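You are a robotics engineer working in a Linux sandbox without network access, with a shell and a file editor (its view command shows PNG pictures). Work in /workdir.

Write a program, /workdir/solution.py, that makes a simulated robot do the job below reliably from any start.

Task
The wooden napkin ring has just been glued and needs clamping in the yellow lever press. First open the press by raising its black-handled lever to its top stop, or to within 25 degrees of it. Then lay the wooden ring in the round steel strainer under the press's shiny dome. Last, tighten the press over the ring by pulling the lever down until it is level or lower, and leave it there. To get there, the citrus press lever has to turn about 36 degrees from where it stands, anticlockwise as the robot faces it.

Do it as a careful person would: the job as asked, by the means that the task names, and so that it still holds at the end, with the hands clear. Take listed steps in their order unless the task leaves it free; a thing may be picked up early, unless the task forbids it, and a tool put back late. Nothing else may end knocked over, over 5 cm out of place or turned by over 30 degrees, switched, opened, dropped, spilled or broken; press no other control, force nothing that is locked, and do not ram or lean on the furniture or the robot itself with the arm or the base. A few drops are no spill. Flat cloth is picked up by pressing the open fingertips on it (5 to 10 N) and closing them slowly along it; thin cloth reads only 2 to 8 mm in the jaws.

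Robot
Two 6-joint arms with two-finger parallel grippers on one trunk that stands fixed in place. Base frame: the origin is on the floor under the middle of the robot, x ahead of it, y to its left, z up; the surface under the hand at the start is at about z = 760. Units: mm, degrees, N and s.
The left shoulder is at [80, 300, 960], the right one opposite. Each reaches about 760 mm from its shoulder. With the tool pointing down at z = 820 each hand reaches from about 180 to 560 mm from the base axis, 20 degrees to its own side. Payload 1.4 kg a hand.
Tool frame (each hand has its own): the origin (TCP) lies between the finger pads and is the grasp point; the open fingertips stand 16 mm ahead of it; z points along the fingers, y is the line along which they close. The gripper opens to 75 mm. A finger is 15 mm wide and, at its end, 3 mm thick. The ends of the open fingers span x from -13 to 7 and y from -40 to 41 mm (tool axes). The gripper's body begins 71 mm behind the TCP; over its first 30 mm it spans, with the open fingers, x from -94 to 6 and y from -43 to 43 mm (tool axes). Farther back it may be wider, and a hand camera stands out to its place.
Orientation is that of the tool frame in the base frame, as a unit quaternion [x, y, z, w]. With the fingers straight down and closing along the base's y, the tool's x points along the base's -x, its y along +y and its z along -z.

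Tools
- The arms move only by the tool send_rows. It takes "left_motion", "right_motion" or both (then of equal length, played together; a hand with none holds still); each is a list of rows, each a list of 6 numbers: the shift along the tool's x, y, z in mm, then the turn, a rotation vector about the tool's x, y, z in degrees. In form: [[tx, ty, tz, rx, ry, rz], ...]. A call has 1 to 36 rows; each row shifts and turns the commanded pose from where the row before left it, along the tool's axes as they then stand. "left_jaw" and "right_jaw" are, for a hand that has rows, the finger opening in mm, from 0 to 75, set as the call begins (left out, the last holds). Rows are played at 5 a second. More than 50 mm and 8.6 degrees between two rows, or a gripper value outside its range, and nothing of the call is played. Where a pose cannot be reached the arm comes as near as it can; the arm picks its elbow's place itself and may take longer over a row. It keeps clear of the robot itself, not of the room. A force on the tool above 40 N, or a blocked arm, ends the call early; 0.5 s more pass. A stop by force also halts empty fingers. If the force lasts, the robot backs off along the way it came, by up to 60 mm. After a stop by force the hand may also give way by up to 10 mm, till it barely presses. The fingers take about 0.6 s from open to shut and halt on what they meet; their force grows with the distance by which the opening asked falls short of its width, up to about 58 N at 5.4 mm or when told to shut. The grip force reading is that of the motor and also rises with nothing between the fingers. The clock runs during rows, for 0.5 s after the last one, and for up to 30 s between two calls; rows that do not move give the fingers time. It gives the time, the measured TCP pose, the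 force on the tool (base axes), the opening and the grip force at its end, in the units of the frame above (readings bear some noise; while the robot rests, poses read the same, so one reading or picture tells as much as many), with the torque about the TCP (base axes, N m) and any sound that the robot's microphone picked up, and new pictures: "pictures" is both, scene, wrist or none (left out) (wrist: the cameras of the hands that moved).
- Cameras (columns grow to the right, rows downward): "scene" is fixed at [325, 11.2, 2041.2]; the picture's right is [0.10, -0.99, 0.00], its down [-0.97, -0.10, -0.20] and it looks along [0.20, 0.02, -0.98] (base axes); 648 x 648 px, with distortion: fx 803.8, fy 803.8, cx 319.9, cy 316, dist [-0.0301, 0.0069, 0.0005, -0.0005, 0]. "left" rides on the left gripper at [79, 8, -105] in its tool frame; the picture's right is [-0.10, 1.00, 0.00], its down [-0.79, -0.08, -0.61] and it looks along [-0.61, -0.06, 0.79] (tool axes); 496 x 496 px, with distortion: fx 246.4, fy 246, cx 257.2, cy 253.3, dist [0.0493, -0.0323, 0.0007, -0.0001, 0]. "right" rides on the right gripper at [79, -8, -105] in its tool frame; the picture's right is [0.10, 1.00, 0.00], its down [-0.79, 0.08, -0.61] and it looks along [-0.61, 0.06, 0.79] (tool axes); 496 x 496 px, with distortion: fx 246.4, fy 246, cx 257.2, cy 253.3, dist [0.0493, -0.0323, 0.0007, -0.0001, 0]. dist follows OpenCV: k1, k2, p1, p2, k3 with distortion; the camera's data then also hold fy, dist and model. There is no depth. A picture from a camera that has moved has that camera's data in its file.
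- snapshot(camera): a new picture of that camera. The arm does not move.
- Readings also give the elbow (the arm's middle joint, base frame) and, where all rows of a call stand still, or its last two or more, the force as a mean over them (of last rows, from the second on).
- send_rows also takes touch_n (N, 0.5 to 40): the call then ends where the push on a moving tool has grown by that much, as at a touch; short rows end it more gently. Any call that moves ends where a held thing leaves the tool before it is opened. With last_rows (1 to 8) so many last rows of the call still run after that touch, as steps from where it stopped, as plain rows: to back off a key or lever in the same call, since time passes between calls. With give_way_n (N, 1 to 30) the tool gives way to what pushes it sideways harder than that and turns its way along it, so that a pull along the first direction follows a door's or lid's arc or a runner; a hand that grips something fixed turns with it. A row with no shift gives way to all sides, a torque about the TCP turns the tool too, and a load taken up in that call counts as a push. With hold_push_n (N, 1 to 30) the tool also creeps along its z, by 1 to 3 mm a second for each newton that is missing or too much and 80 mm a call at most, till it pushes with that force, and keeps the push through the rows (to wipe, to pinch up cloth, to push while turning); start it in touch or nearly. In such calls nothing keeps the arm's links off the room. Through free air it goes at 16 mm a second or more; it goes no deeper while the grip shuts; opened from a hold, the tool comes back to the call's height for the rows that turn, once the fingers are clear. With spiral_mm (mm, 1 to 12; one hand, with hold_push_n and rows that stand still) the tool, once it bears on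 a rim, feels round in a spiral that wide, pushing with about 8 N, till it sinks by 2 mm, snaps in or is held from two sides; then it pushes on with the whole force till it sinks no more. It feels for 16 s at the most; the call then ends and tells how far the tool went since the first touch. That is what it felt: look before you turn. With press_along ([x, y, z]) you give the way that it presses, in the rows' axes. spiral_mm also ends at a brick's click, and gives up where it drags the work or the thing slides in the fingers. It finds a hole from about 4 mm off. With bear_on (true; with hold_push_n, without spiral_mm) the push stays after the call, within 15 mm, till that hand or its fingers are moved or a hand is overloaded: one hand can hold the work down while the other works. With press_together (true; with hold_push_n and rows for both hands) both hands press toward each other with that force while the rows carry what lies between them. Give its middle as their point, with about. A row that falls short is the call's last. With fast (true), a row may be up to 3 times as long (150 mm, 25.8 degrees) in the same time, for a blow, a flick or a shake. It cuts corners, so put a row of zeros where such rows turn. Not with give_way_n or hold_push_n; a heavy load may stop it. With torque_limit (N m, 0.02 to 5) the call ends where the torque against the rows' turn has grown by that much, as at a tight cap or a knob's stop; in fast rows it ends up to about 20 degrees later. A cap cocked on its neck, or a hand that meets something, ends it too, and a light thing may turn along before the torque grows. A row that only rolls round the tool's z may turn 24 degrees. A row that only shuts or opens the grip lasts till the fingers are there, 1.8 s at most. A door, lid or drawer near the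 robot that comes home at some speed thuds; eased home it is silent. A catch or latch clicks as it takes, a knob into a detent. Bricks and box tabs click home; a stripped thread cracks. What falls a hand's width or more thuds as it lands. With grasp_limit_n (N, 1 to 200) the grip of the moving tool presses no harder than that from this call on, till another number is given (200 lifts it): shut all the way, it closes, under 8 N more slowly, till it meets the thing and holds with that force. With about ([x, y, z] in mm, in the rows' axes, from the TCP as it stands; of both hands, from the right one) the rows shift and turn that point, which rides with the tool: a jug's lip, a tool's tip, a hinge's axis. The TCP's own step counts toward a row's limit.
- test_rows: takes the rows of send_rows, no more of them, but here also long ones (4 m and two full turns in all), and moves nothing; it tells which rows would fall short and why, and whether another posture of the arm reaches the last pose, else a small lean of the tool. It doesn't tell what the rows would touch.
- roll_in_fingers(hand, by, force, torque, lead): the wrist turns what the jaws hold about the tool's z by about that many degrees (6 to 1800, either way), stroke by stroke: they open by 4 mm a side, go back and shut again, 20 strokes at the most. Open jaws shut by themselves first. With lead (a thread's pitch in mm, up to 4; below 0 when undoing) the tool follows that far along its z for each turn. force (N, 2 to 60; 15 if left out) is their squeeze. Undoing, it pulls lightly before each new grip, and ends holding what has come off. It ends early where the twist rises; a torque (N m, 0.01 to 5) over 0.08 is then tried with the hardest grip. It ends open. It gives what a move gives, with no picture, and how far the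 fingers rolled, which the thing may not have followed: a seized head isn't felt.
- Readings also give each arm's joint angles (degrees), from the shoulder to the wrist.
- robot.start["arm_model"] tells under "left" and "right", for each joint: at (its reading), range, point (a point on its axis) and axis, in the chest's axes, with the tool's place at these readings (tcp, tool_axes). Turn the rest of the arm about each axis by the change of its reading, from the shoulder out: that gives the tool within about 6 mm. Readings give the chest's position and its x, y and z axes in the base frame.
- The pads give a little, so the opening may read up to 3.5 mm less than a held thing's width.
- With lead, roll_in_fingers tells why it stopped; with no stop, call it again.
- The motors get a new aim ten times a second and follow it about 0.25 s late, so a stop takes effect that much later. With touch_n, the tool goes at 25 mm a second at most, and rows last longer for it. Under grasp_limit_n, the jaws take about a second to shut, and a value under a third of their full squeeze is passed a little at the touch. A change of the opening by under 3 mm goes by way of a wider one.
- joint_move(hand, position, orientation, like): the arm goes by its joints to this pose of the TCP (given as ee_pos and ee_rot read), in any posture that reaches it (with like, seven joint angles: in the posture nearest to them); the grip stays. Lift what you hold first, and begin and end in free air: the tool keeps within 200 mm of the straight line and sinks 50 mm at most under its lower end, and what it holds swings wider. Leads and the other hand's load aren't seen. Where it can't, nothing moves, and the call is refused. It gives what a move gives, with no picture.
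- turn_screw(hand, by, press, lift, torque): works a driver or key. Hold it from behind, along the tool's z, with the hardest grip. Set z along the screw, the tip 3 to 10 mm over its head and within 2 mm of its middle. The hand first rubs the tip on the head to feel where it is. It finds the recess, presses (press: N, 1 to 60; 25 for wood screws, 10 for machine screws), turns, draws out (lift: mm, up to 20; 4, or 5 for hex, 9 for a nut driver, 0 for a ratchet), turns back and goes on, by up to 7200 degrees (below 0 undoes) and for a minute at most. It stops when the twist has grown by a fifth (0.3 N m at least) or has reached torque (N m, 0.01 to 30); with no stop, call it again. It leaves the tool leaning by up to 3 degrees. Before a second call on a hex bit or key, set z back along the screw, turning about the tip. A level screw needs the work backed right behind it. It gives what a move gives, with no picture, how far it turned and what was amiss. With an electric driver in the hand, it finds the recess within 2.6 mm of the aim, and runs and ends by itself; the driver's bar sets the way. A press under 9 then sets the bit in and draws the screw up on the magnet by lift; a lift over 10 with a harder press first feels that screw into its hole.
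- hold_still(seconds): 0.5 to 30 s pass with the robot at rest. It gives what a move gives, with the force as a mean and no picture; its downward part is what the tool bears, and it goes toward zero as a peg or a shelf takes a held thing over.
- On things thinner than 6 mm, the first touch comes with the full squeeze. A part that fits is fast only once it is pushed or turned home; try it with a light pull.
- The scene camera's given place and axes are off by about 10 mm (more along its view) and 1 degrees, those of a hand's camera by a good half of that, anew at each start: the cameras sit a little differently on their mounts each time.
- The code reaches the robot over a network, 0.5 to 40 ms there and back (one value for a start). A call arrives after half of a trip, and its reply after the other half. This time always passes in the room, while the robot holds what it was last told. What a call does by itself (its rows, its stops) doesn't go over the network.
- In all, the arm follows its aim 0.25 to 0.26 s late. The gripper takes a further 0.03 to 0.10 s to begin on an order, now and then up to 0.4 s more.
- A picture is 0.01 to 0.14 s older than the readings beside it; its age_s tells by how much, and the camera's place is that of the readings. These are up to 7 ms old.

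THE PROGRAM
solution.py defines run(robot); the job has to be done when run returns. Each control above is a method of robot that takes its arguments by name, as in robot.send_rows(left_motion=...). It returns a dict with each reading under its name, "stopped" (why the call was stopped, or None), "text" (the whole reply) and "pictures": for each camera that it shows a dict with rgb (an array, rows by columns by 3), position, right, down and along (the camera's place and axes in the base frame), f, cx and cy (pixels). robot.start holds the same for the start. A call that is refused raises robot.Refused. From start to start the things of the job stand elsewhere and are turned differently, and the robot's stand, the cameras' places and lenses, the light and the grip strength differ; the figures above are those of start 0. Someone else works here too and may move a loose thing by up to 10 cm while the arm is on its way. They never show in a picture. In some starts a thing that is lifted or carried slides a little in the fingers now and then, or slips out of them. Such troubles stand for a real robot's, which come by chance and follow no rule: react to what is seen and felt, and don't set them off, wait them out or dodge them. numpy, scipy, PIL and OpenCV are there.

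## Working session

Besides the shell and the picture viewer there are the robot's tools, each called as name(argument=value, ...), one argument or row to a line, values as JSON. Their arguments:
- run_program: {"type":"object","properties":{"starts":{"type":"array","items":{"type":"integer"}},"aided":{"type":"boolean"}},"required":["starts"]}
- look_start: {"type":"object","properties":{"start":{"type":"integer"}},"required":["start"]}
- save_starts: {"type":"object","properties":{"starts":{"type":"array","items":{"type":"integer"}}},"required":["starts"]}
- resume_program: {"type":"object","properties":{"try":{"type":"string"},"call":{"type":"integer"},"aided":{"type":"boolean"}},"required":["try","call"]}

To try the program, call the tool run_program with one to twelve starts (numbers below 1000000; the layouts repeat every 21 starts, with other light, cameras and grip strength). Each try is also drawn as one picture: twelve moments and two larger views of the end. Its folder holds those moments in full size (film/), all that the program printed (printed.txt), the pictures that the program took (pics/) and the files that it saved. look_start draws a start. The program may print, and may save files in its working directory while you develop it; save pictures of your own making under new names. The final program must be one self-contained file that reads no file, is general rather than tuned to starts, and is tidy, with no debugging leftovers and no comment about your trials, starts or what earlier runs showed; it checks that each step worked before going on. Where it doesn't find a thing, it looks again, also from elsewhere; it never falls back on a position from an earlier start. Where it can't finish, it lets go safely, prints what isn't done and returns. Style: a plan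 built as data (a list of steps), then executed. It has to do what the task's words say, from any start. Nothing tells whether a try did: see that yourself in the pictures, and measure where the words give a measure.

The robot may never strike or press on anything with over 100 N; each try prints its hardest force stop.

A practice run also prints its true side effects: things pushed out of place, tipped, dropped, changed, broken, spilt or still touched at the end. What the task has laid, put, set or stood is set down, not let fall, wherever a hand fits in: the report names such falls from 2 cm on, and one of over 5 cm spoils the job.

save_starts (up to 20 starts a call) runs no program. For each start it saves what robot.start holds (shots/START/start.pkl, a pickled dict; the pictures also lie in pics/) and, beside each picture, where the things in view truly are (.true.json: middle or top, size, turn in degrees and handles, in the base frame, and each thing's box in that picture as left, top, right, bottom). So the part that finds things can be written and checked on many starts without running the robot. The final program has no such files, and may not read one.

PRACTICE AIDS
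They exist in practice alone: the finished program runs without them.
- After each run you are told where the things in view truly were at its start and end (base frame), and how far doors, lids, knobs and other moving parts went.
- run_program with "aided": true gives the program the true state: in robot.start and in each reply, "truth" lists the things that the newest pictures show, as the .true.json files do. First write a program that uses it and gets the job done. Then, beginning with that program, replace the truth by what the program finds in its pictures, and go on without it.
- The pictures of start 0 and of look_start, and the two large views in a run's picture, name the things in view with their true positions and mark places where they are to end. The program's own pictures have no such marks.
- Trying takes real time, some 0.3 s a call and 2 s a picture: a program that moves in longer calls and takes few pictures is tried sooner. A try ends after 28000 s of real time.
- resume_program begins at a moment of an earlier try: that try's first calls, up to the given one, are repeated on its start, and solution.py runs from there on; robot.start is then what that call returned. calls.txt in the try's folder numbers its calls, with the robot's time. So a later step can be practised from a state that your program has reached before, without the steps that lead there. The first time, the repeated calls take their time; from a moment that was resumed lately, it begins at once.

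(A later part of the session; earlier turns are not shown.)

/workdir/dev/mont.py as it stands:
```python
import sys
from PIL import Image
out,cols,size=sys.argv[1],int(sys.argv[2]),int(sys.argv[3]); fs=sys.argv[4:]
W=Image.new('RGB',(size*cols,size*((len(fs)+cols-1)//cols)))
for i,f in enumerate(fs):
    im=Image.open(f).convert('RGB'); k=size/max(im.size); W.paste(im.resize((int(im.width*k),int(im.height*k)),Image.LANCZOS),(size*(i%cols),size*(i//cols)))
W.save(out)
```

View /workdir/runs/005_start0/film.png

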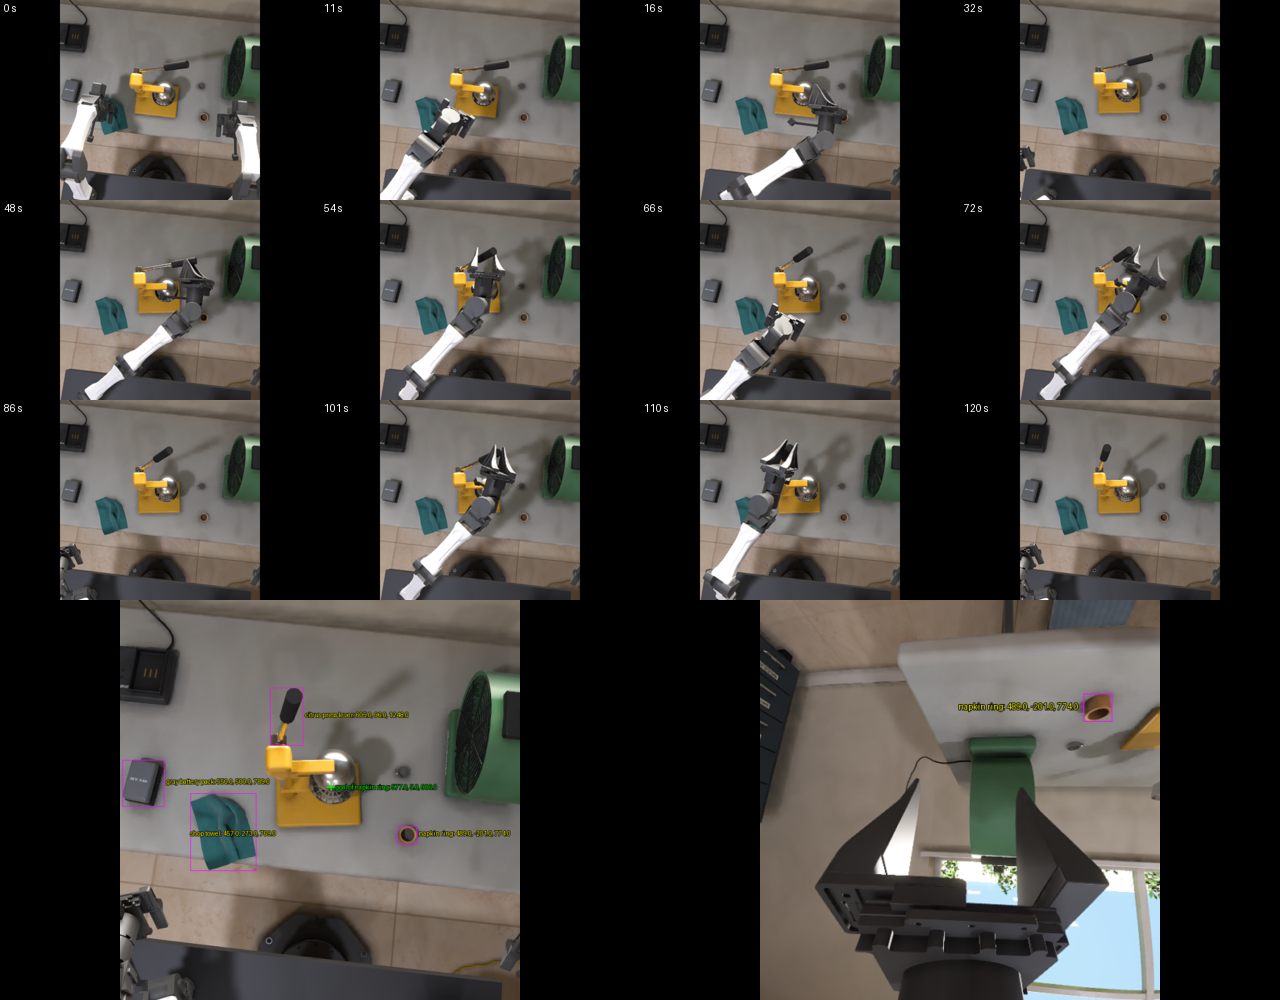

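```bash
cd /workdir/runs/005_start0; python3 /workdir/dev/mont.py /workdir/m.png 2 740 fit01.jpg fit02.jpg; ls pics film
```

```text
film:
00_0s.png
01_11s.png
02_16s.png
03_32s.png
04_48s.png
05_54s.png
06_66s.png
07_72s.png
08_86s.png
09_101s.png
10_110s.png
11_120s.png

pics:
000_left.json
000_left.png
000_right.json
000_right.png
000_scene.json
000_scene.png
003_scene.json
003_scene.png
008_left.json
008_left.png
020_left.json
020_left.png
035_left.json
035_left.png
048_left.json
048_left.png
```

View /workdir/m.png

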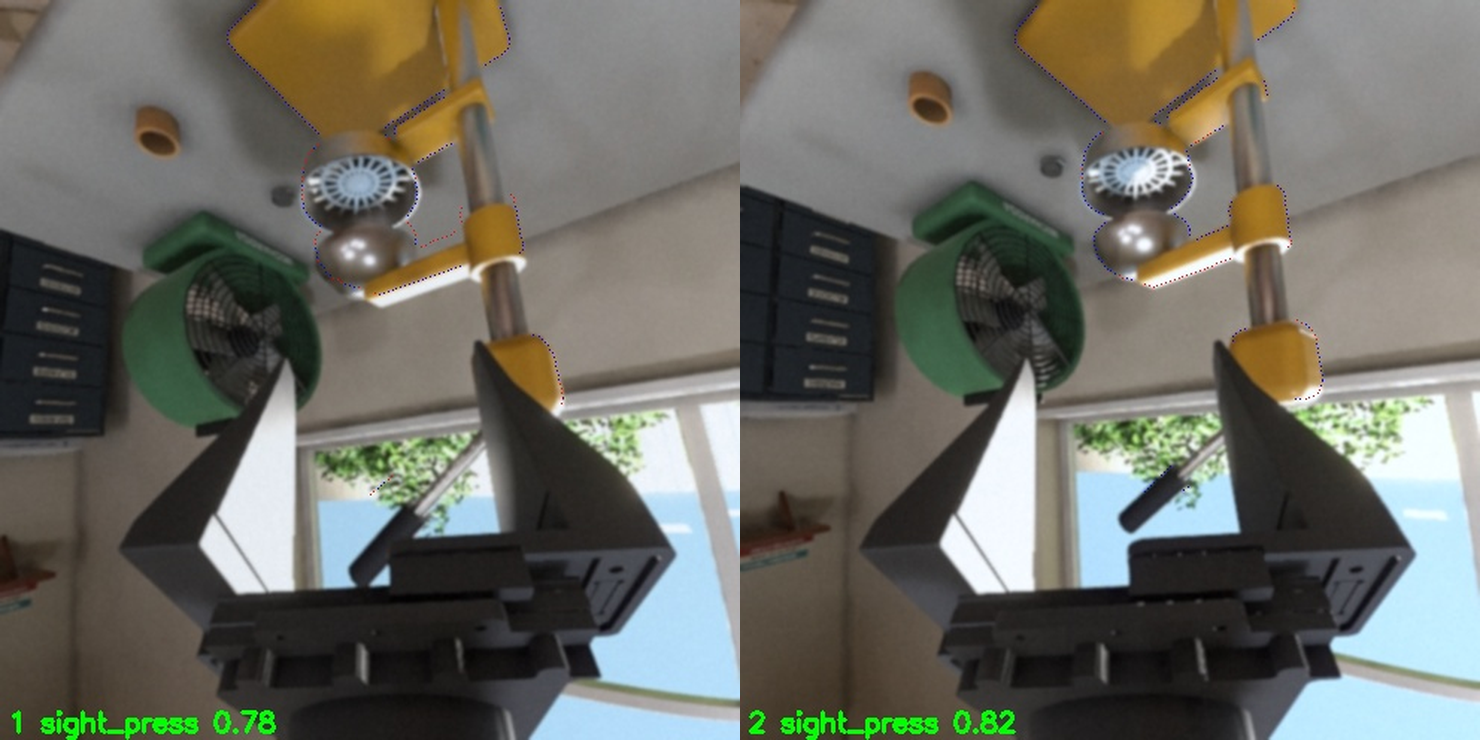

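```bash
cd /workdir; cat dev/e2.py; cut -c1-220 runs/003_start10/printed.txt | head -60; cat runs/005_start0/calls.txt | head -14 | cut -c1-200
```

```text
def lever_pose(piv,e,r=195,deep=8,alpha=0,beta=0):
    l=np.array([0,-np.cos(np.radians(e)),np.sin(np.radians(e))]); t=np.cross(l,[1,0,0])
    R=rotv(l,beta)@rotv(t,alpha)@frame([1,0,0],t)
    return piv+r*l+R[:,2]*deep,R
def run(robot):
    h=Hand(robot,'right'); out=[]
    T={t['name']:t for t in robot.start['truth']}
    piv=np.array(T['citrus press lever']['pivot'])
    h.go([([370,-290,1000],aim(0,70))])
    h.go([([450,-200,1400],aim(20,0,0))],pictures='both',rest=1)
    h.go([([450,-200,1400],aim(20,0,90))],pictures='both',rest=1)
    h.go([([450,-200,1400],aim(20,0,90))],pictures='both',rest=3,jaw=44)
    h.go([([450,-200,1400],aim(20,0,0))],pictures='both',rest=1)
    p,R=lever_pose(piv,39,deep=-150,beta=10)
    h.go([(p,R)],pictures='wrist',rest=1,jaw=75)
    p,R=lever_pose(piv,39,deep=-60,beta=10)
    h.go([(p,R)],pictures='wrist',rest=1,jaw=75)
    p,R=lever_pose(piv,39,beta=10)
    h.go([(p,R)],pictures='wrist',rest=1,step=15)
    h.go([(p,R)],pictures='wrist',rest=4,jaw=0,grasp_limit_n=15)
    for e in (45,50,55,60,65,70,75,80,84,87,90):
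        r=h.go([lever_pose(piv,e,beta=10)],step=6,pictures='scene')
        print(e,[t['now'] for t in r['truth'] if 'lever' in t['name']],r['right_ft_torque'])
    h.go([(h.p,h.R)],rest=3,jaw=75)
    h.go([lever_pose(piv,86,beta=10,deep=-120)],pictures='both')
    c=np.array(T['citrus press']['centre']); c[2]=0
    for p,R in [([-170,-130,1150],aim(35,35)),([-170,-130,1050],aim(35,35)),([-130,-100,1000],aim(30,30)),([-100,-90,960],aim(30,15))]:
        r=h.go([(c+p,R)],pictures='wrist',rest=1)
    print(r['truth'])
right t 1.3 cmd [ 370. -290. 1000.] off [ 0.7 -2.6  0.7] rot [ 0.1 -0.1  0.1] F [5.1, -0.7, 3.8] gap 75.0 q [1.4, -0.5, 0.0, 100.3, 60.1, 90.4, 1.2] None
right t 4.2 cmd [ 450. -200. 1400.] off [ 2.1 -2.6 -0.5] rot [ 0.1  0.  -0.5] F [3.5, -0.1, 6.3] gap 75.0 q [10.1, 5.0, 0.0, 37.7, 47.3, 80.6, 0.1] None
right t 7.6 cmd [ 450. -200. 1400.] off [ 2.5  0.8 -3.2] rot [-0.3  0.3  0.2] F [2.8, 0.9, 5.7] gap 75.0 q [0.5, -5.1, 0.0, 64.7, 30.8, 70.3, 89.8] None
right t 9.1 cmd [ 450. -200. 1400.] off [ 2.5  0.9 -3.2] rot [-0.2  0.4  0.1] F [1.3, -0.5, 2.2] gap 44.0 q [0.5, -5.1, 0.0, 64.7, 30.8, 70.4, 89.8] None
right t 12.5 cmd [ 450. -200. 1400.] off [-1.1 -0.1  0.9] rot [0.4 0.1 0.3] F [-2.5, -2.0, -9.2] gap 44.0 q [10.1, 4.8, 0.0, 37.6, 47.5, 79.8, 0.4] None
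right t 14.9 cmd [ 398.3  -92.9 1222.5] off [ 2.6 -2.5  2.8] rot [-0.6  0.1  0.1] F [3.9, 1.0, 2.6] gap 75.0 q [40.7, -24.9, 0.0, 124.0, -18.3, 123.8, 44.9] None
right t 16.2 cmd [ 486.9  -83.1 1234.6] off [-3.2 -1.3 -1.3] rot [-0.6  0.3  0. ] F [-3.1, -1.0, -2.0] gap 75.0 q [32.1, -8.4, 0.0, 110.3, -20.1, 115.4, 46.5] None
right t 18.0 cmd [ 553.9  -75.7 1243.8] off [-2.2  0.5  2.1] rot [-0.2 -0.4  0. ] F [-5.7, -1.8, -4.1] gap 75.0 q [27.8, 5.6, 0.0, 94.5, -18.7, 111.2, 47.1] None
right t 22.7 cmd [ 553.9  -75.7 1243.8] off [-1.4  1.2  2.6] rot [1.3 0.  0.2] F [-3.4, -0.9, 0.1] gap 25.2 q [27.7, 5.7, 0.0, 94.0, -18.1, 111.0, 48.7] None
right t 24.1 cmd [ 553.9  -61.9 1258.9] off [-2.4 -1.4 -2.7] rot [2.9 1.3 0.4] F [-7.0, -3.4, -5.6] gap 25.2 q [29.3, 7.2, 0.0, 88.0, -11.8, 112.1, 45.1] None
45 [44.1] [0.65, -0.02, -0.07]
right t 25.2 cmd [ 553.9  -49.3 1270.3] off [-2.3 -2.  -2.1] rot [ 3.   1.2 -0. ] F [-5.9, -5.4, -5.5] gap 25.2 q [31.1, 9.5, 0.0, 81.5, -7.0, 113.6, 40.1] None
50 [39.0] [0.56, -0.01, 0.09]
right t 26.4 cmd [ 553.9  -35.7 1280.5] off [-2.1 -1.8 -1. ] rot [ 2.6  1.  -0.2] F [-10.1, -6.6, -8.0] gap 25.2 q [33.0, 12.4, 0.0, 74.1, -2.1, 115.0, 34.9] None
55 [33.5] [0.53, -0.08, 0.16]
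right t 27.5 cmd [ 553.9  -21.3 1289.6] off [-1.9 -2.   0.2] rot [ 2.4  0.8 -0.2] F [-7.0, -4.4, -9.8] gap 25.2 q [34.9, 15.9, 0.0, 66.2, 2.8, 116.6, 29.8] None
60 [28.2] [0.61, -0.19, -0.24]
right t 28.6 cmd [ 553.9   -6.2 1297.3] off [-1.8 -1.9  0.8] rot [ 2.3  0.7 -0.1] F [-6.8, -5.8, -7.4] gap 25.0 q [36.9, 20.2, 0.0, 57.1, 8.3, 118.1, 25.0] None
65 [22.9] [0.47, -0.04, -0.05]
right t 29.8 cmd [ 553.9    9.6 1303.7] off [-1.5 -1.8  0.9] rot [ 2.2  1.1 -0.5] F [-10.2, -8.1, -9.8] gap 25.0 q [39.0, 26.5, 0.0, 44.2, 16.3, 120.2, 20.5] None
70 [17.7] [0.52, -0.21, -0.11]
right t 31.1 cmd [ 553.9   25.9 1308.7] off [-1.2 -2.6  2.3] rot [ 2.4  0.8 -0.7] F [-3.0, -3.3, -4.0] gap 24.8 q [40.8, 35.1, 0.0, 27.1, 25.2, 121.9, 16.0] None
75 [12.8] [0.4, 0.06, 0.02]
right t 32.0 cmd [ 553.9   42.5 1312.3] off [  0.9 -13.8  -1.2] rot [ 6.2  0.4 -0.5] F [1.4, -0.3, -0.2] gap 24.8 q [41.2, 41.6, 0.0, 14.8, 30.8, 122.0, 14.6] None
80 [11.7] [0.44, 0.34, 0.12]
right t 32.7 cmd [ 553.9   56.  1314.1] off [  0.1 -27.3   0.1] rot [10.3 -0.1 -0.4] F [1.1, -1.4, 1.4] gap 24.8 q [41.3, 41.0, 0.0, 15.7, 30.0, 122.1, 14.3] None
84 [11.6] [0.43, 0.26, 0.17]
right t 33.5 cmd [ 553.9   66.2 1314.8] off [ -0.3 -37.4  -0.4] rot [13.3 -0.1 -0.4] F [0.3, -2.5, -1.2] gap 24.8 q [41.3, 40.4, 0.0, 17.0, 29.2, 122.1, 14.2] None
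87 [11.5] [0.49, 0.29, 0.16]
right t 34.2 cmd [ 553.9   76.4 1315. ] off [ -0.3 -47.   -1. ] rot [15.9 -0.3 -0.4] F [0.0, -2.7, -1.0] gap 25.0 q [41.4, 40.5, 0.0, 16.9, 29.1, 122.2, 13.9] None
90 [11.3] [0.54, 0.33, 0.18]
right t 36.0 cmd [ 553.9   76.4 1315. ] off [  2.3 -41.9 -17.7] rot [11.4  1.2 -0.3] F [1.1, 0.4, -0.6] gap 75.0 q [41.8, 43.0, 0.0, 14.0, 32.0, 122.1, 10.8] None
right t 37.3 cmd [ 427.8   40.6 1313.1] off [  3.  -38.8 -21.6] rot [10.9  0.3  0.4] F [4.8, 5.2, 6.3] gap 75.0 q [51.6, 1.8, 0.0, 78.6, 6.5, 131.5, 12.7] None
right t 39.5 cmd [ 336. -130. 1150.] off [  1.3  -1.6 -42.6] rot [12.4 -0.5  0.2] F [1.8, 0.7, 3.7] gap 75.0 q [22.7, -29.0, 0.0, 117.8, 29.3, 73.8, 2.5] None
right t 40.9 cmd [ 336. -130. 1050.] off [ -3.3  16.1 -41.7] rot [11.9 -0.4  0.4] F [1.3, -1.1, 1.9] gap 75.0 q [27.9, -29.5, 0.0, 140.6, 6.9, 78.5, 4.6] None
right t 42.0 cmd [ 376. -100. 1000.] off [ -2.4  27.5 -34.2] rot [11.9 -0.1  0.5] F [-1.7, -2.1, 2.3] gap 75.0 q [34.3, -13.1, 0.0, 144.3, -17.7, 88.9, 10.5] None
right t 43.4 cmd [406. -90. 960.] off [  0.7  36.5 -30.2] rot [12.1 -0.5  0.5] F [1.0, -0.4, 2.9] gap 75.0 q [35.5, 8.6, 0.0, 153.1, -63.4, 92.9, 10.8] None
[{'name': 'citrus press lever', 'centre': [546.0, 40.0, 1245.0], 'handles': [[546.0, 23.0, 1303.0]], 'moves': 'turns', 'axis': [1.0, 0.0, 0.0], 'pivot': [546.0, 75.0, 1120.0], 'now': 11.3, 'shut_open': [0.0, 100.0]}, {'n
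1 2.6 s send_rows
2 4.9 s send_rows
3 5.0 s snapshot
4 8.0 s send_rows
5 11.1 s send_rows
6 11.8 s send_rows
7 11.9 s snapshot
8 16.4 s send_rows
9 18.4 s send_rows
10 23.9 s send_rows
11 25.4 s send_rows
12 27.8 s send_rows
13 32.2 s send_rows
14 36.3 s send_rows
```

```bash
cd /workdir/runs/005_start0; python3 /workdir/dev/mont.py /workdir/m.png 3 520 film/02_16s.png film/04_48s.png film/05_54s.png film/09_101s.png film/10_110s.png film/11_120s.png
```

```text
(no output)
```

View /workdir/m.png

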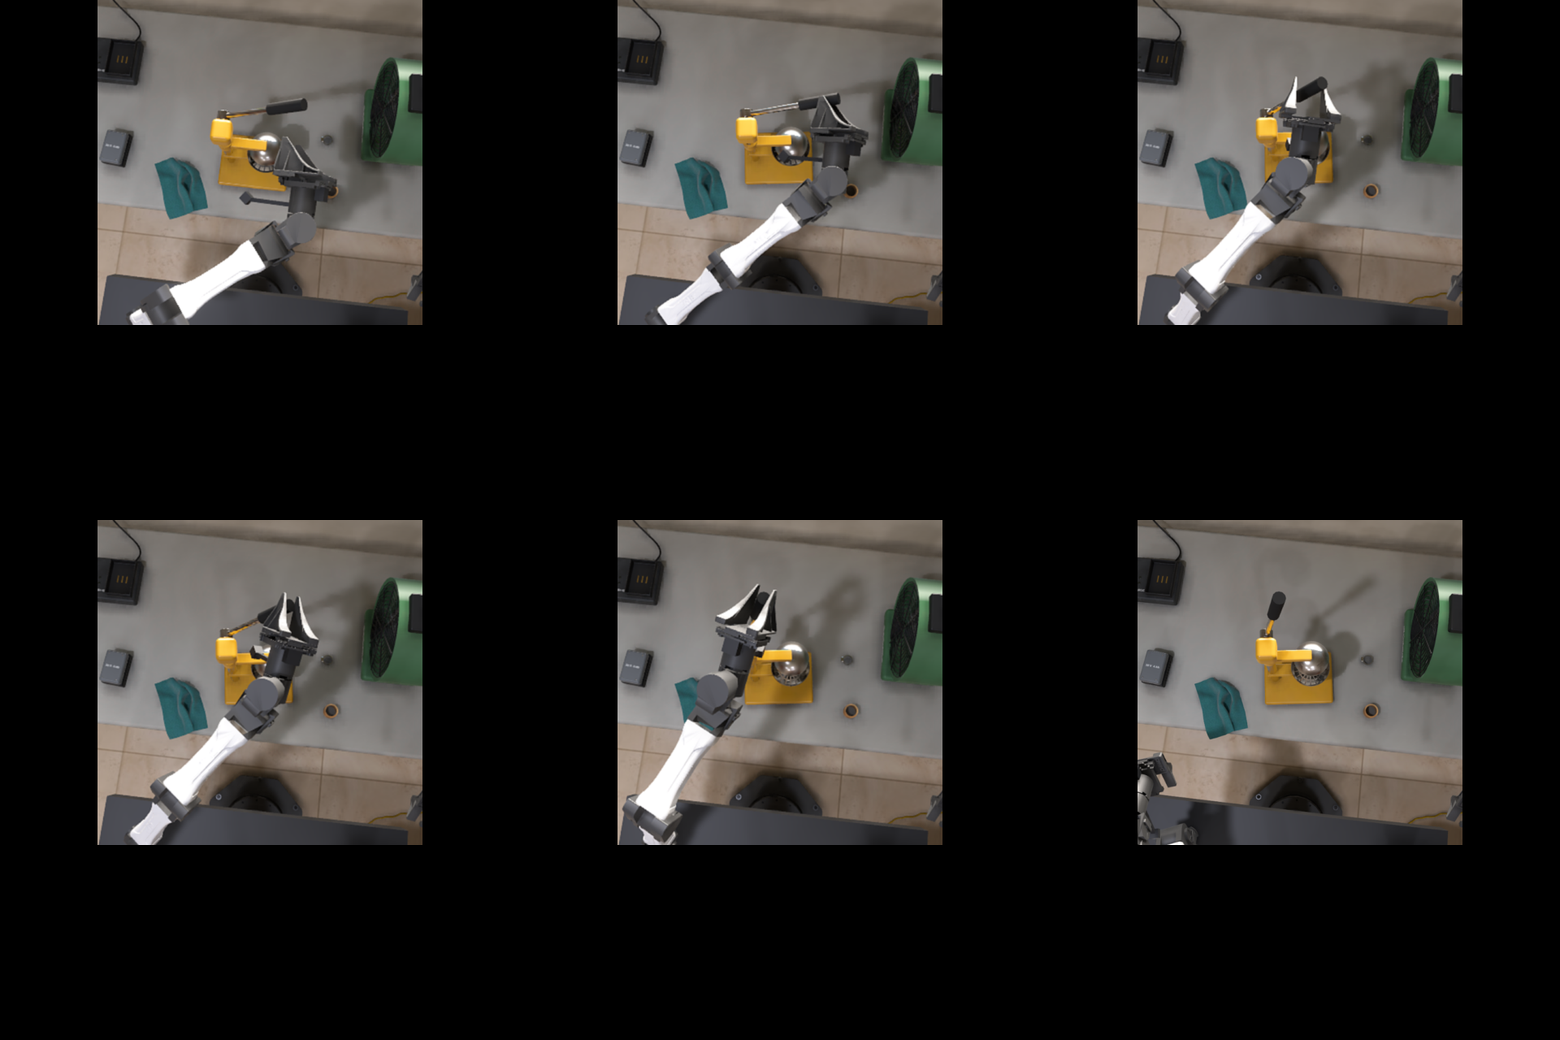

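```bash
cd /workdir
ls runs/*/pics | head -120 | tr '\n' ' '; cat dev/t7.py | head -60
```

```text
runs/002_start0/pics: 000_left.json 000_left.png 000_right.json 000_right.png 000_scene.json 000_scene.png 005_right.json 005_right.png 005_scene.json 005_scene.png 006_right.json 006_right.png 007_right.json 007_right.png 008_right.json 008_right.png 009_right.json 009_right.png 011_right.json 011_right.png 012_right.json 012_right.png  runs/003_start10/pics: 000_left.json 000_left.png 000_right.json 000_right.png 000_scene.json 000_scene.png 002_right.json 002_right.png 002_scene.json 002_scene.png 003_right.json 003_right.png 003_scene.json 003_scene.png 004_right.json 004_right.png 004_scene.json 004_scene.png 005_right.json 005_right.png 005_scene.json 005_scene.png 006_right.json 006_right.png 007_right.json 007_right.png 008_right.json 008_right.png 010_right.json 010_right.png 011_scene.json 011_scene.png 012_scene.json 012_scene.png 013_scene.json 013_scene.png 014_scene.json 014_scene.png 015_scene.json 015_scene.png 016_scene.json 016_scene.png 017_scene.json 017_scene.png 018_scene.json 018_scene.png 019_scene.json 019_scene.png 020_scene.json 020_scene.png 021_scene.json 021_scene.png 023_right.json 023_right.png 023_scene.json 023_scene.png 024_right.json 024_right.png 025_right.json 025_right.png 026_right.json 026_right.png 027_right.json 027_right.png  runs/004_start0/pics: 000_left.json 000_left.png 000_right.json 000_right.png 000_scene.json 000_scene.png 001_right.json 001_right.png 001_scene.json 001_scene.png 002_right.json 002_right.png 003_right.json 003_right.png 004_right.json 004_right.png 008_right.json 008_right.png 009_right.json 009_right.png 013_scene.json 013_scene.png 014_scene.json 014_scene.png  runs/004_start14/pics: 000_left.json 000_left.png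 000_right.json for f in ('p1_geometry','p3_vision','dv'): exec(open(f+'.py').read())
from scipy.optimize import least_squares
import time
P0=dict(bh=18,br=6,hx=24,hy=24,hz=25,hr=8,rimr=53,rimz=166,str_r=51,str_z=138,cone=112,domer=46,domez=222,domet=255,domer2=38,domez2=240,
  az=262,ahz=8,ahx=12,ay0=-35,cr=18,cz0=238,cz1=276,sz=137,shz=6,shx=13,sy1=94,h0=170,h1=260,hrad=13,colr=13)
K=list(P0); g=np.array([P0[k] for k in K],float)
def parts(g,el):
    p=dict(zip(K,g)); up=1.1*(el-39)*Z
    lev=pose((40,75,360),turn((90-el)*X))
    return [(block((0,0,p['bh']/2),(85,110,p['bh']/2),p['br']),'warm'),
      (block((0,75,385-p['hz']),(p['hx'],p['hy'],p['hz']),p['hr']),'warm'),
      (block((0,(p['ay0']+75)/2,p['az']),(p['ahx'],(75-p['ay0'])/2,p['ahz']),2)+up,'warm'),
      (lathed((0,75),[(p['cr'],p['cz0']),(p['cr'],p['cz1'])])+up,'warm'),
      (block((0,(15+p['sy1'])/2,p['sz']),(p['shx'],(p['sy1']-15)/2,p['shz']),2),'warm'),
      (apply(lev,lathed((0,0),[(p['hrad'],p['h0']),(p['hrad'],p['h1'])])),'dark'),
      (lathed((0,-35),[(p['rimr'],p['rimz']),(p['str_r'],p['str_z']),(4,p['cone'])]),'steel'),
      (lathed((0,-35),[(p['domer'],p['domez']),(p['domer2'],p['domez2']),(15,p['domet'])])+up,'steel'),
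      (lathed((0,75),[(p['colr'],18),(p['colr'],340)]),None),
      (apply(lev,lathed((0,0),[(7,0),(7,170)])),None)]
fing=np.array([(7,0,18),(7,5,18),(-5,-2,18),(9,12,-20),(9,30,-60),(9,-2,-60),(-94,-2,-50)])
hand=[(fing+[0,37.5,0])*[1,s,1] for s in(1,-1)]+[block((-44,0,-80),(52,65,26))]
items=[(f'002_start0/pics/{n:03d}',0,39) for n in(5,6,7,8,9,11,12)]+[(f'003_start10/pics/{n:03d}',10,74) for n in(24,25,26,27)]
items+=[(f'004_start{s}/pics/{n:03d}',s,39) for s in(0,2,8,14,16) for n in(2,3,4,8)]
M0=pose((79,-8,-105),Rotation.from_matrix(np.column_stack([[.1,1,0],[-.79,.08,-.61],[-.61,.06,.79]])).as_matrix())
def tips(gap=75):
    one=np.array([(5.5,0,16),(5.5,2.5,16),(-4.5,0,16),(-4.5,2.5,16),(5.5,0,-20),(5.5,9.2,-20),(-36,0,-20)])
    return [(one+[0,gap/2,0])*[1,s,1] for s in(1,-1)]
cut=block((-30,0,-36),(36,70,19)); mounts={}
for s in (0,2,8,10,14,16):
    c=Camera(load(f'../shots/{s}/pics/000_right'))
    def model(v):
        W=inverse(nudged(M0,v)); return [(apply(W,p),'dark') for p in tips()]+[(apply(W,cut),None)]
    f=max((Fit(c,model,np.zeros(6),[6,6,6,.6,.6,.6],first=np.r_[d*M0[:3,2],0,0,0],span=30,blur=2.5,reaches=(6,4,3,2,2)) for d in(-8,0,8)),key=Fit.support); mounts[s]=nudged(M0,f.values); print(s,f.values,f.support())
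D=[]
for n,s,el in items:
    c=Camera(load('../runs/'+n+'_right')); O=np.array(truth(s)['citrus press']['centre']); O[2]=760
    tool=shifted(c.pose@inverse(M0),-O); occ=[(apply(inverse(mounts[s]),p),None) for p in hand]
    def model(v,g_=None,tool=tool,s=s,occ=occ,el=el):
        W=inverse(nudged(tool,v)@mounts[s]); return [(apply(W,p),k) for p,k in parts(g if g_ is None else g_,el)]+occ
    t=time.time(); f=max((Fit(c,model,np.zeros(6),[12,12,12,4,4,4],first=np.r_[0,0,0,r*(tool@M0)[:3,2]],span=45) for r in(-4,0,4)),key=Fit.support); D.append([c,model,f])
print(time.time()-t)
for it in range(5):
    A=np.eye(len(g))/16; b=(np.array([P0[k] for k in K])-g)/16
    for d in D:
        c,model,f=d; o=Outline(c,model(f.values)); dist,cl=o.edges(4 if it<2 else 2); w=cl/(1+dist**2)
        Jg=np.column_stack([((o.pixels(model(f.values,g+.05*e))-o.at)*o.normals).sum(1)/.05 for e in np.eye(len(g))])
        Jv=np.column_stack([((o.pixels(model(f.values+.01*e))-o.at)*o.normals).sum(1)/.01 for e in np.eye(6)])
        Hv=np.linalg.inv(Jv.T*w@Jv+np.eye(6)*.01); B=Jg.T*w@Jv
        A+=Jg.T*w@Jg-B@Hv@B.T; b+=Jg.T*w@dist-B@Hv@(Jv.T*w@dist)
    g=g+np.linalg.solve(A,b)
    for d in D: d[2]=Fit(d[0],d[1],np.zeros(6),[12,12,12,4,4,4],first=d[2].values,reaches=(3,2,2))
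print({k:round(float(v),1) for k,v in zip(K,g)})
for (n,s,el),d in zip(items,D): print(n,d[2].values,round(d[2].support(),2))
sheet([show(D[i][2],2)[:760,280:840] for i in(2,3,4,9,17,24)],3)
```

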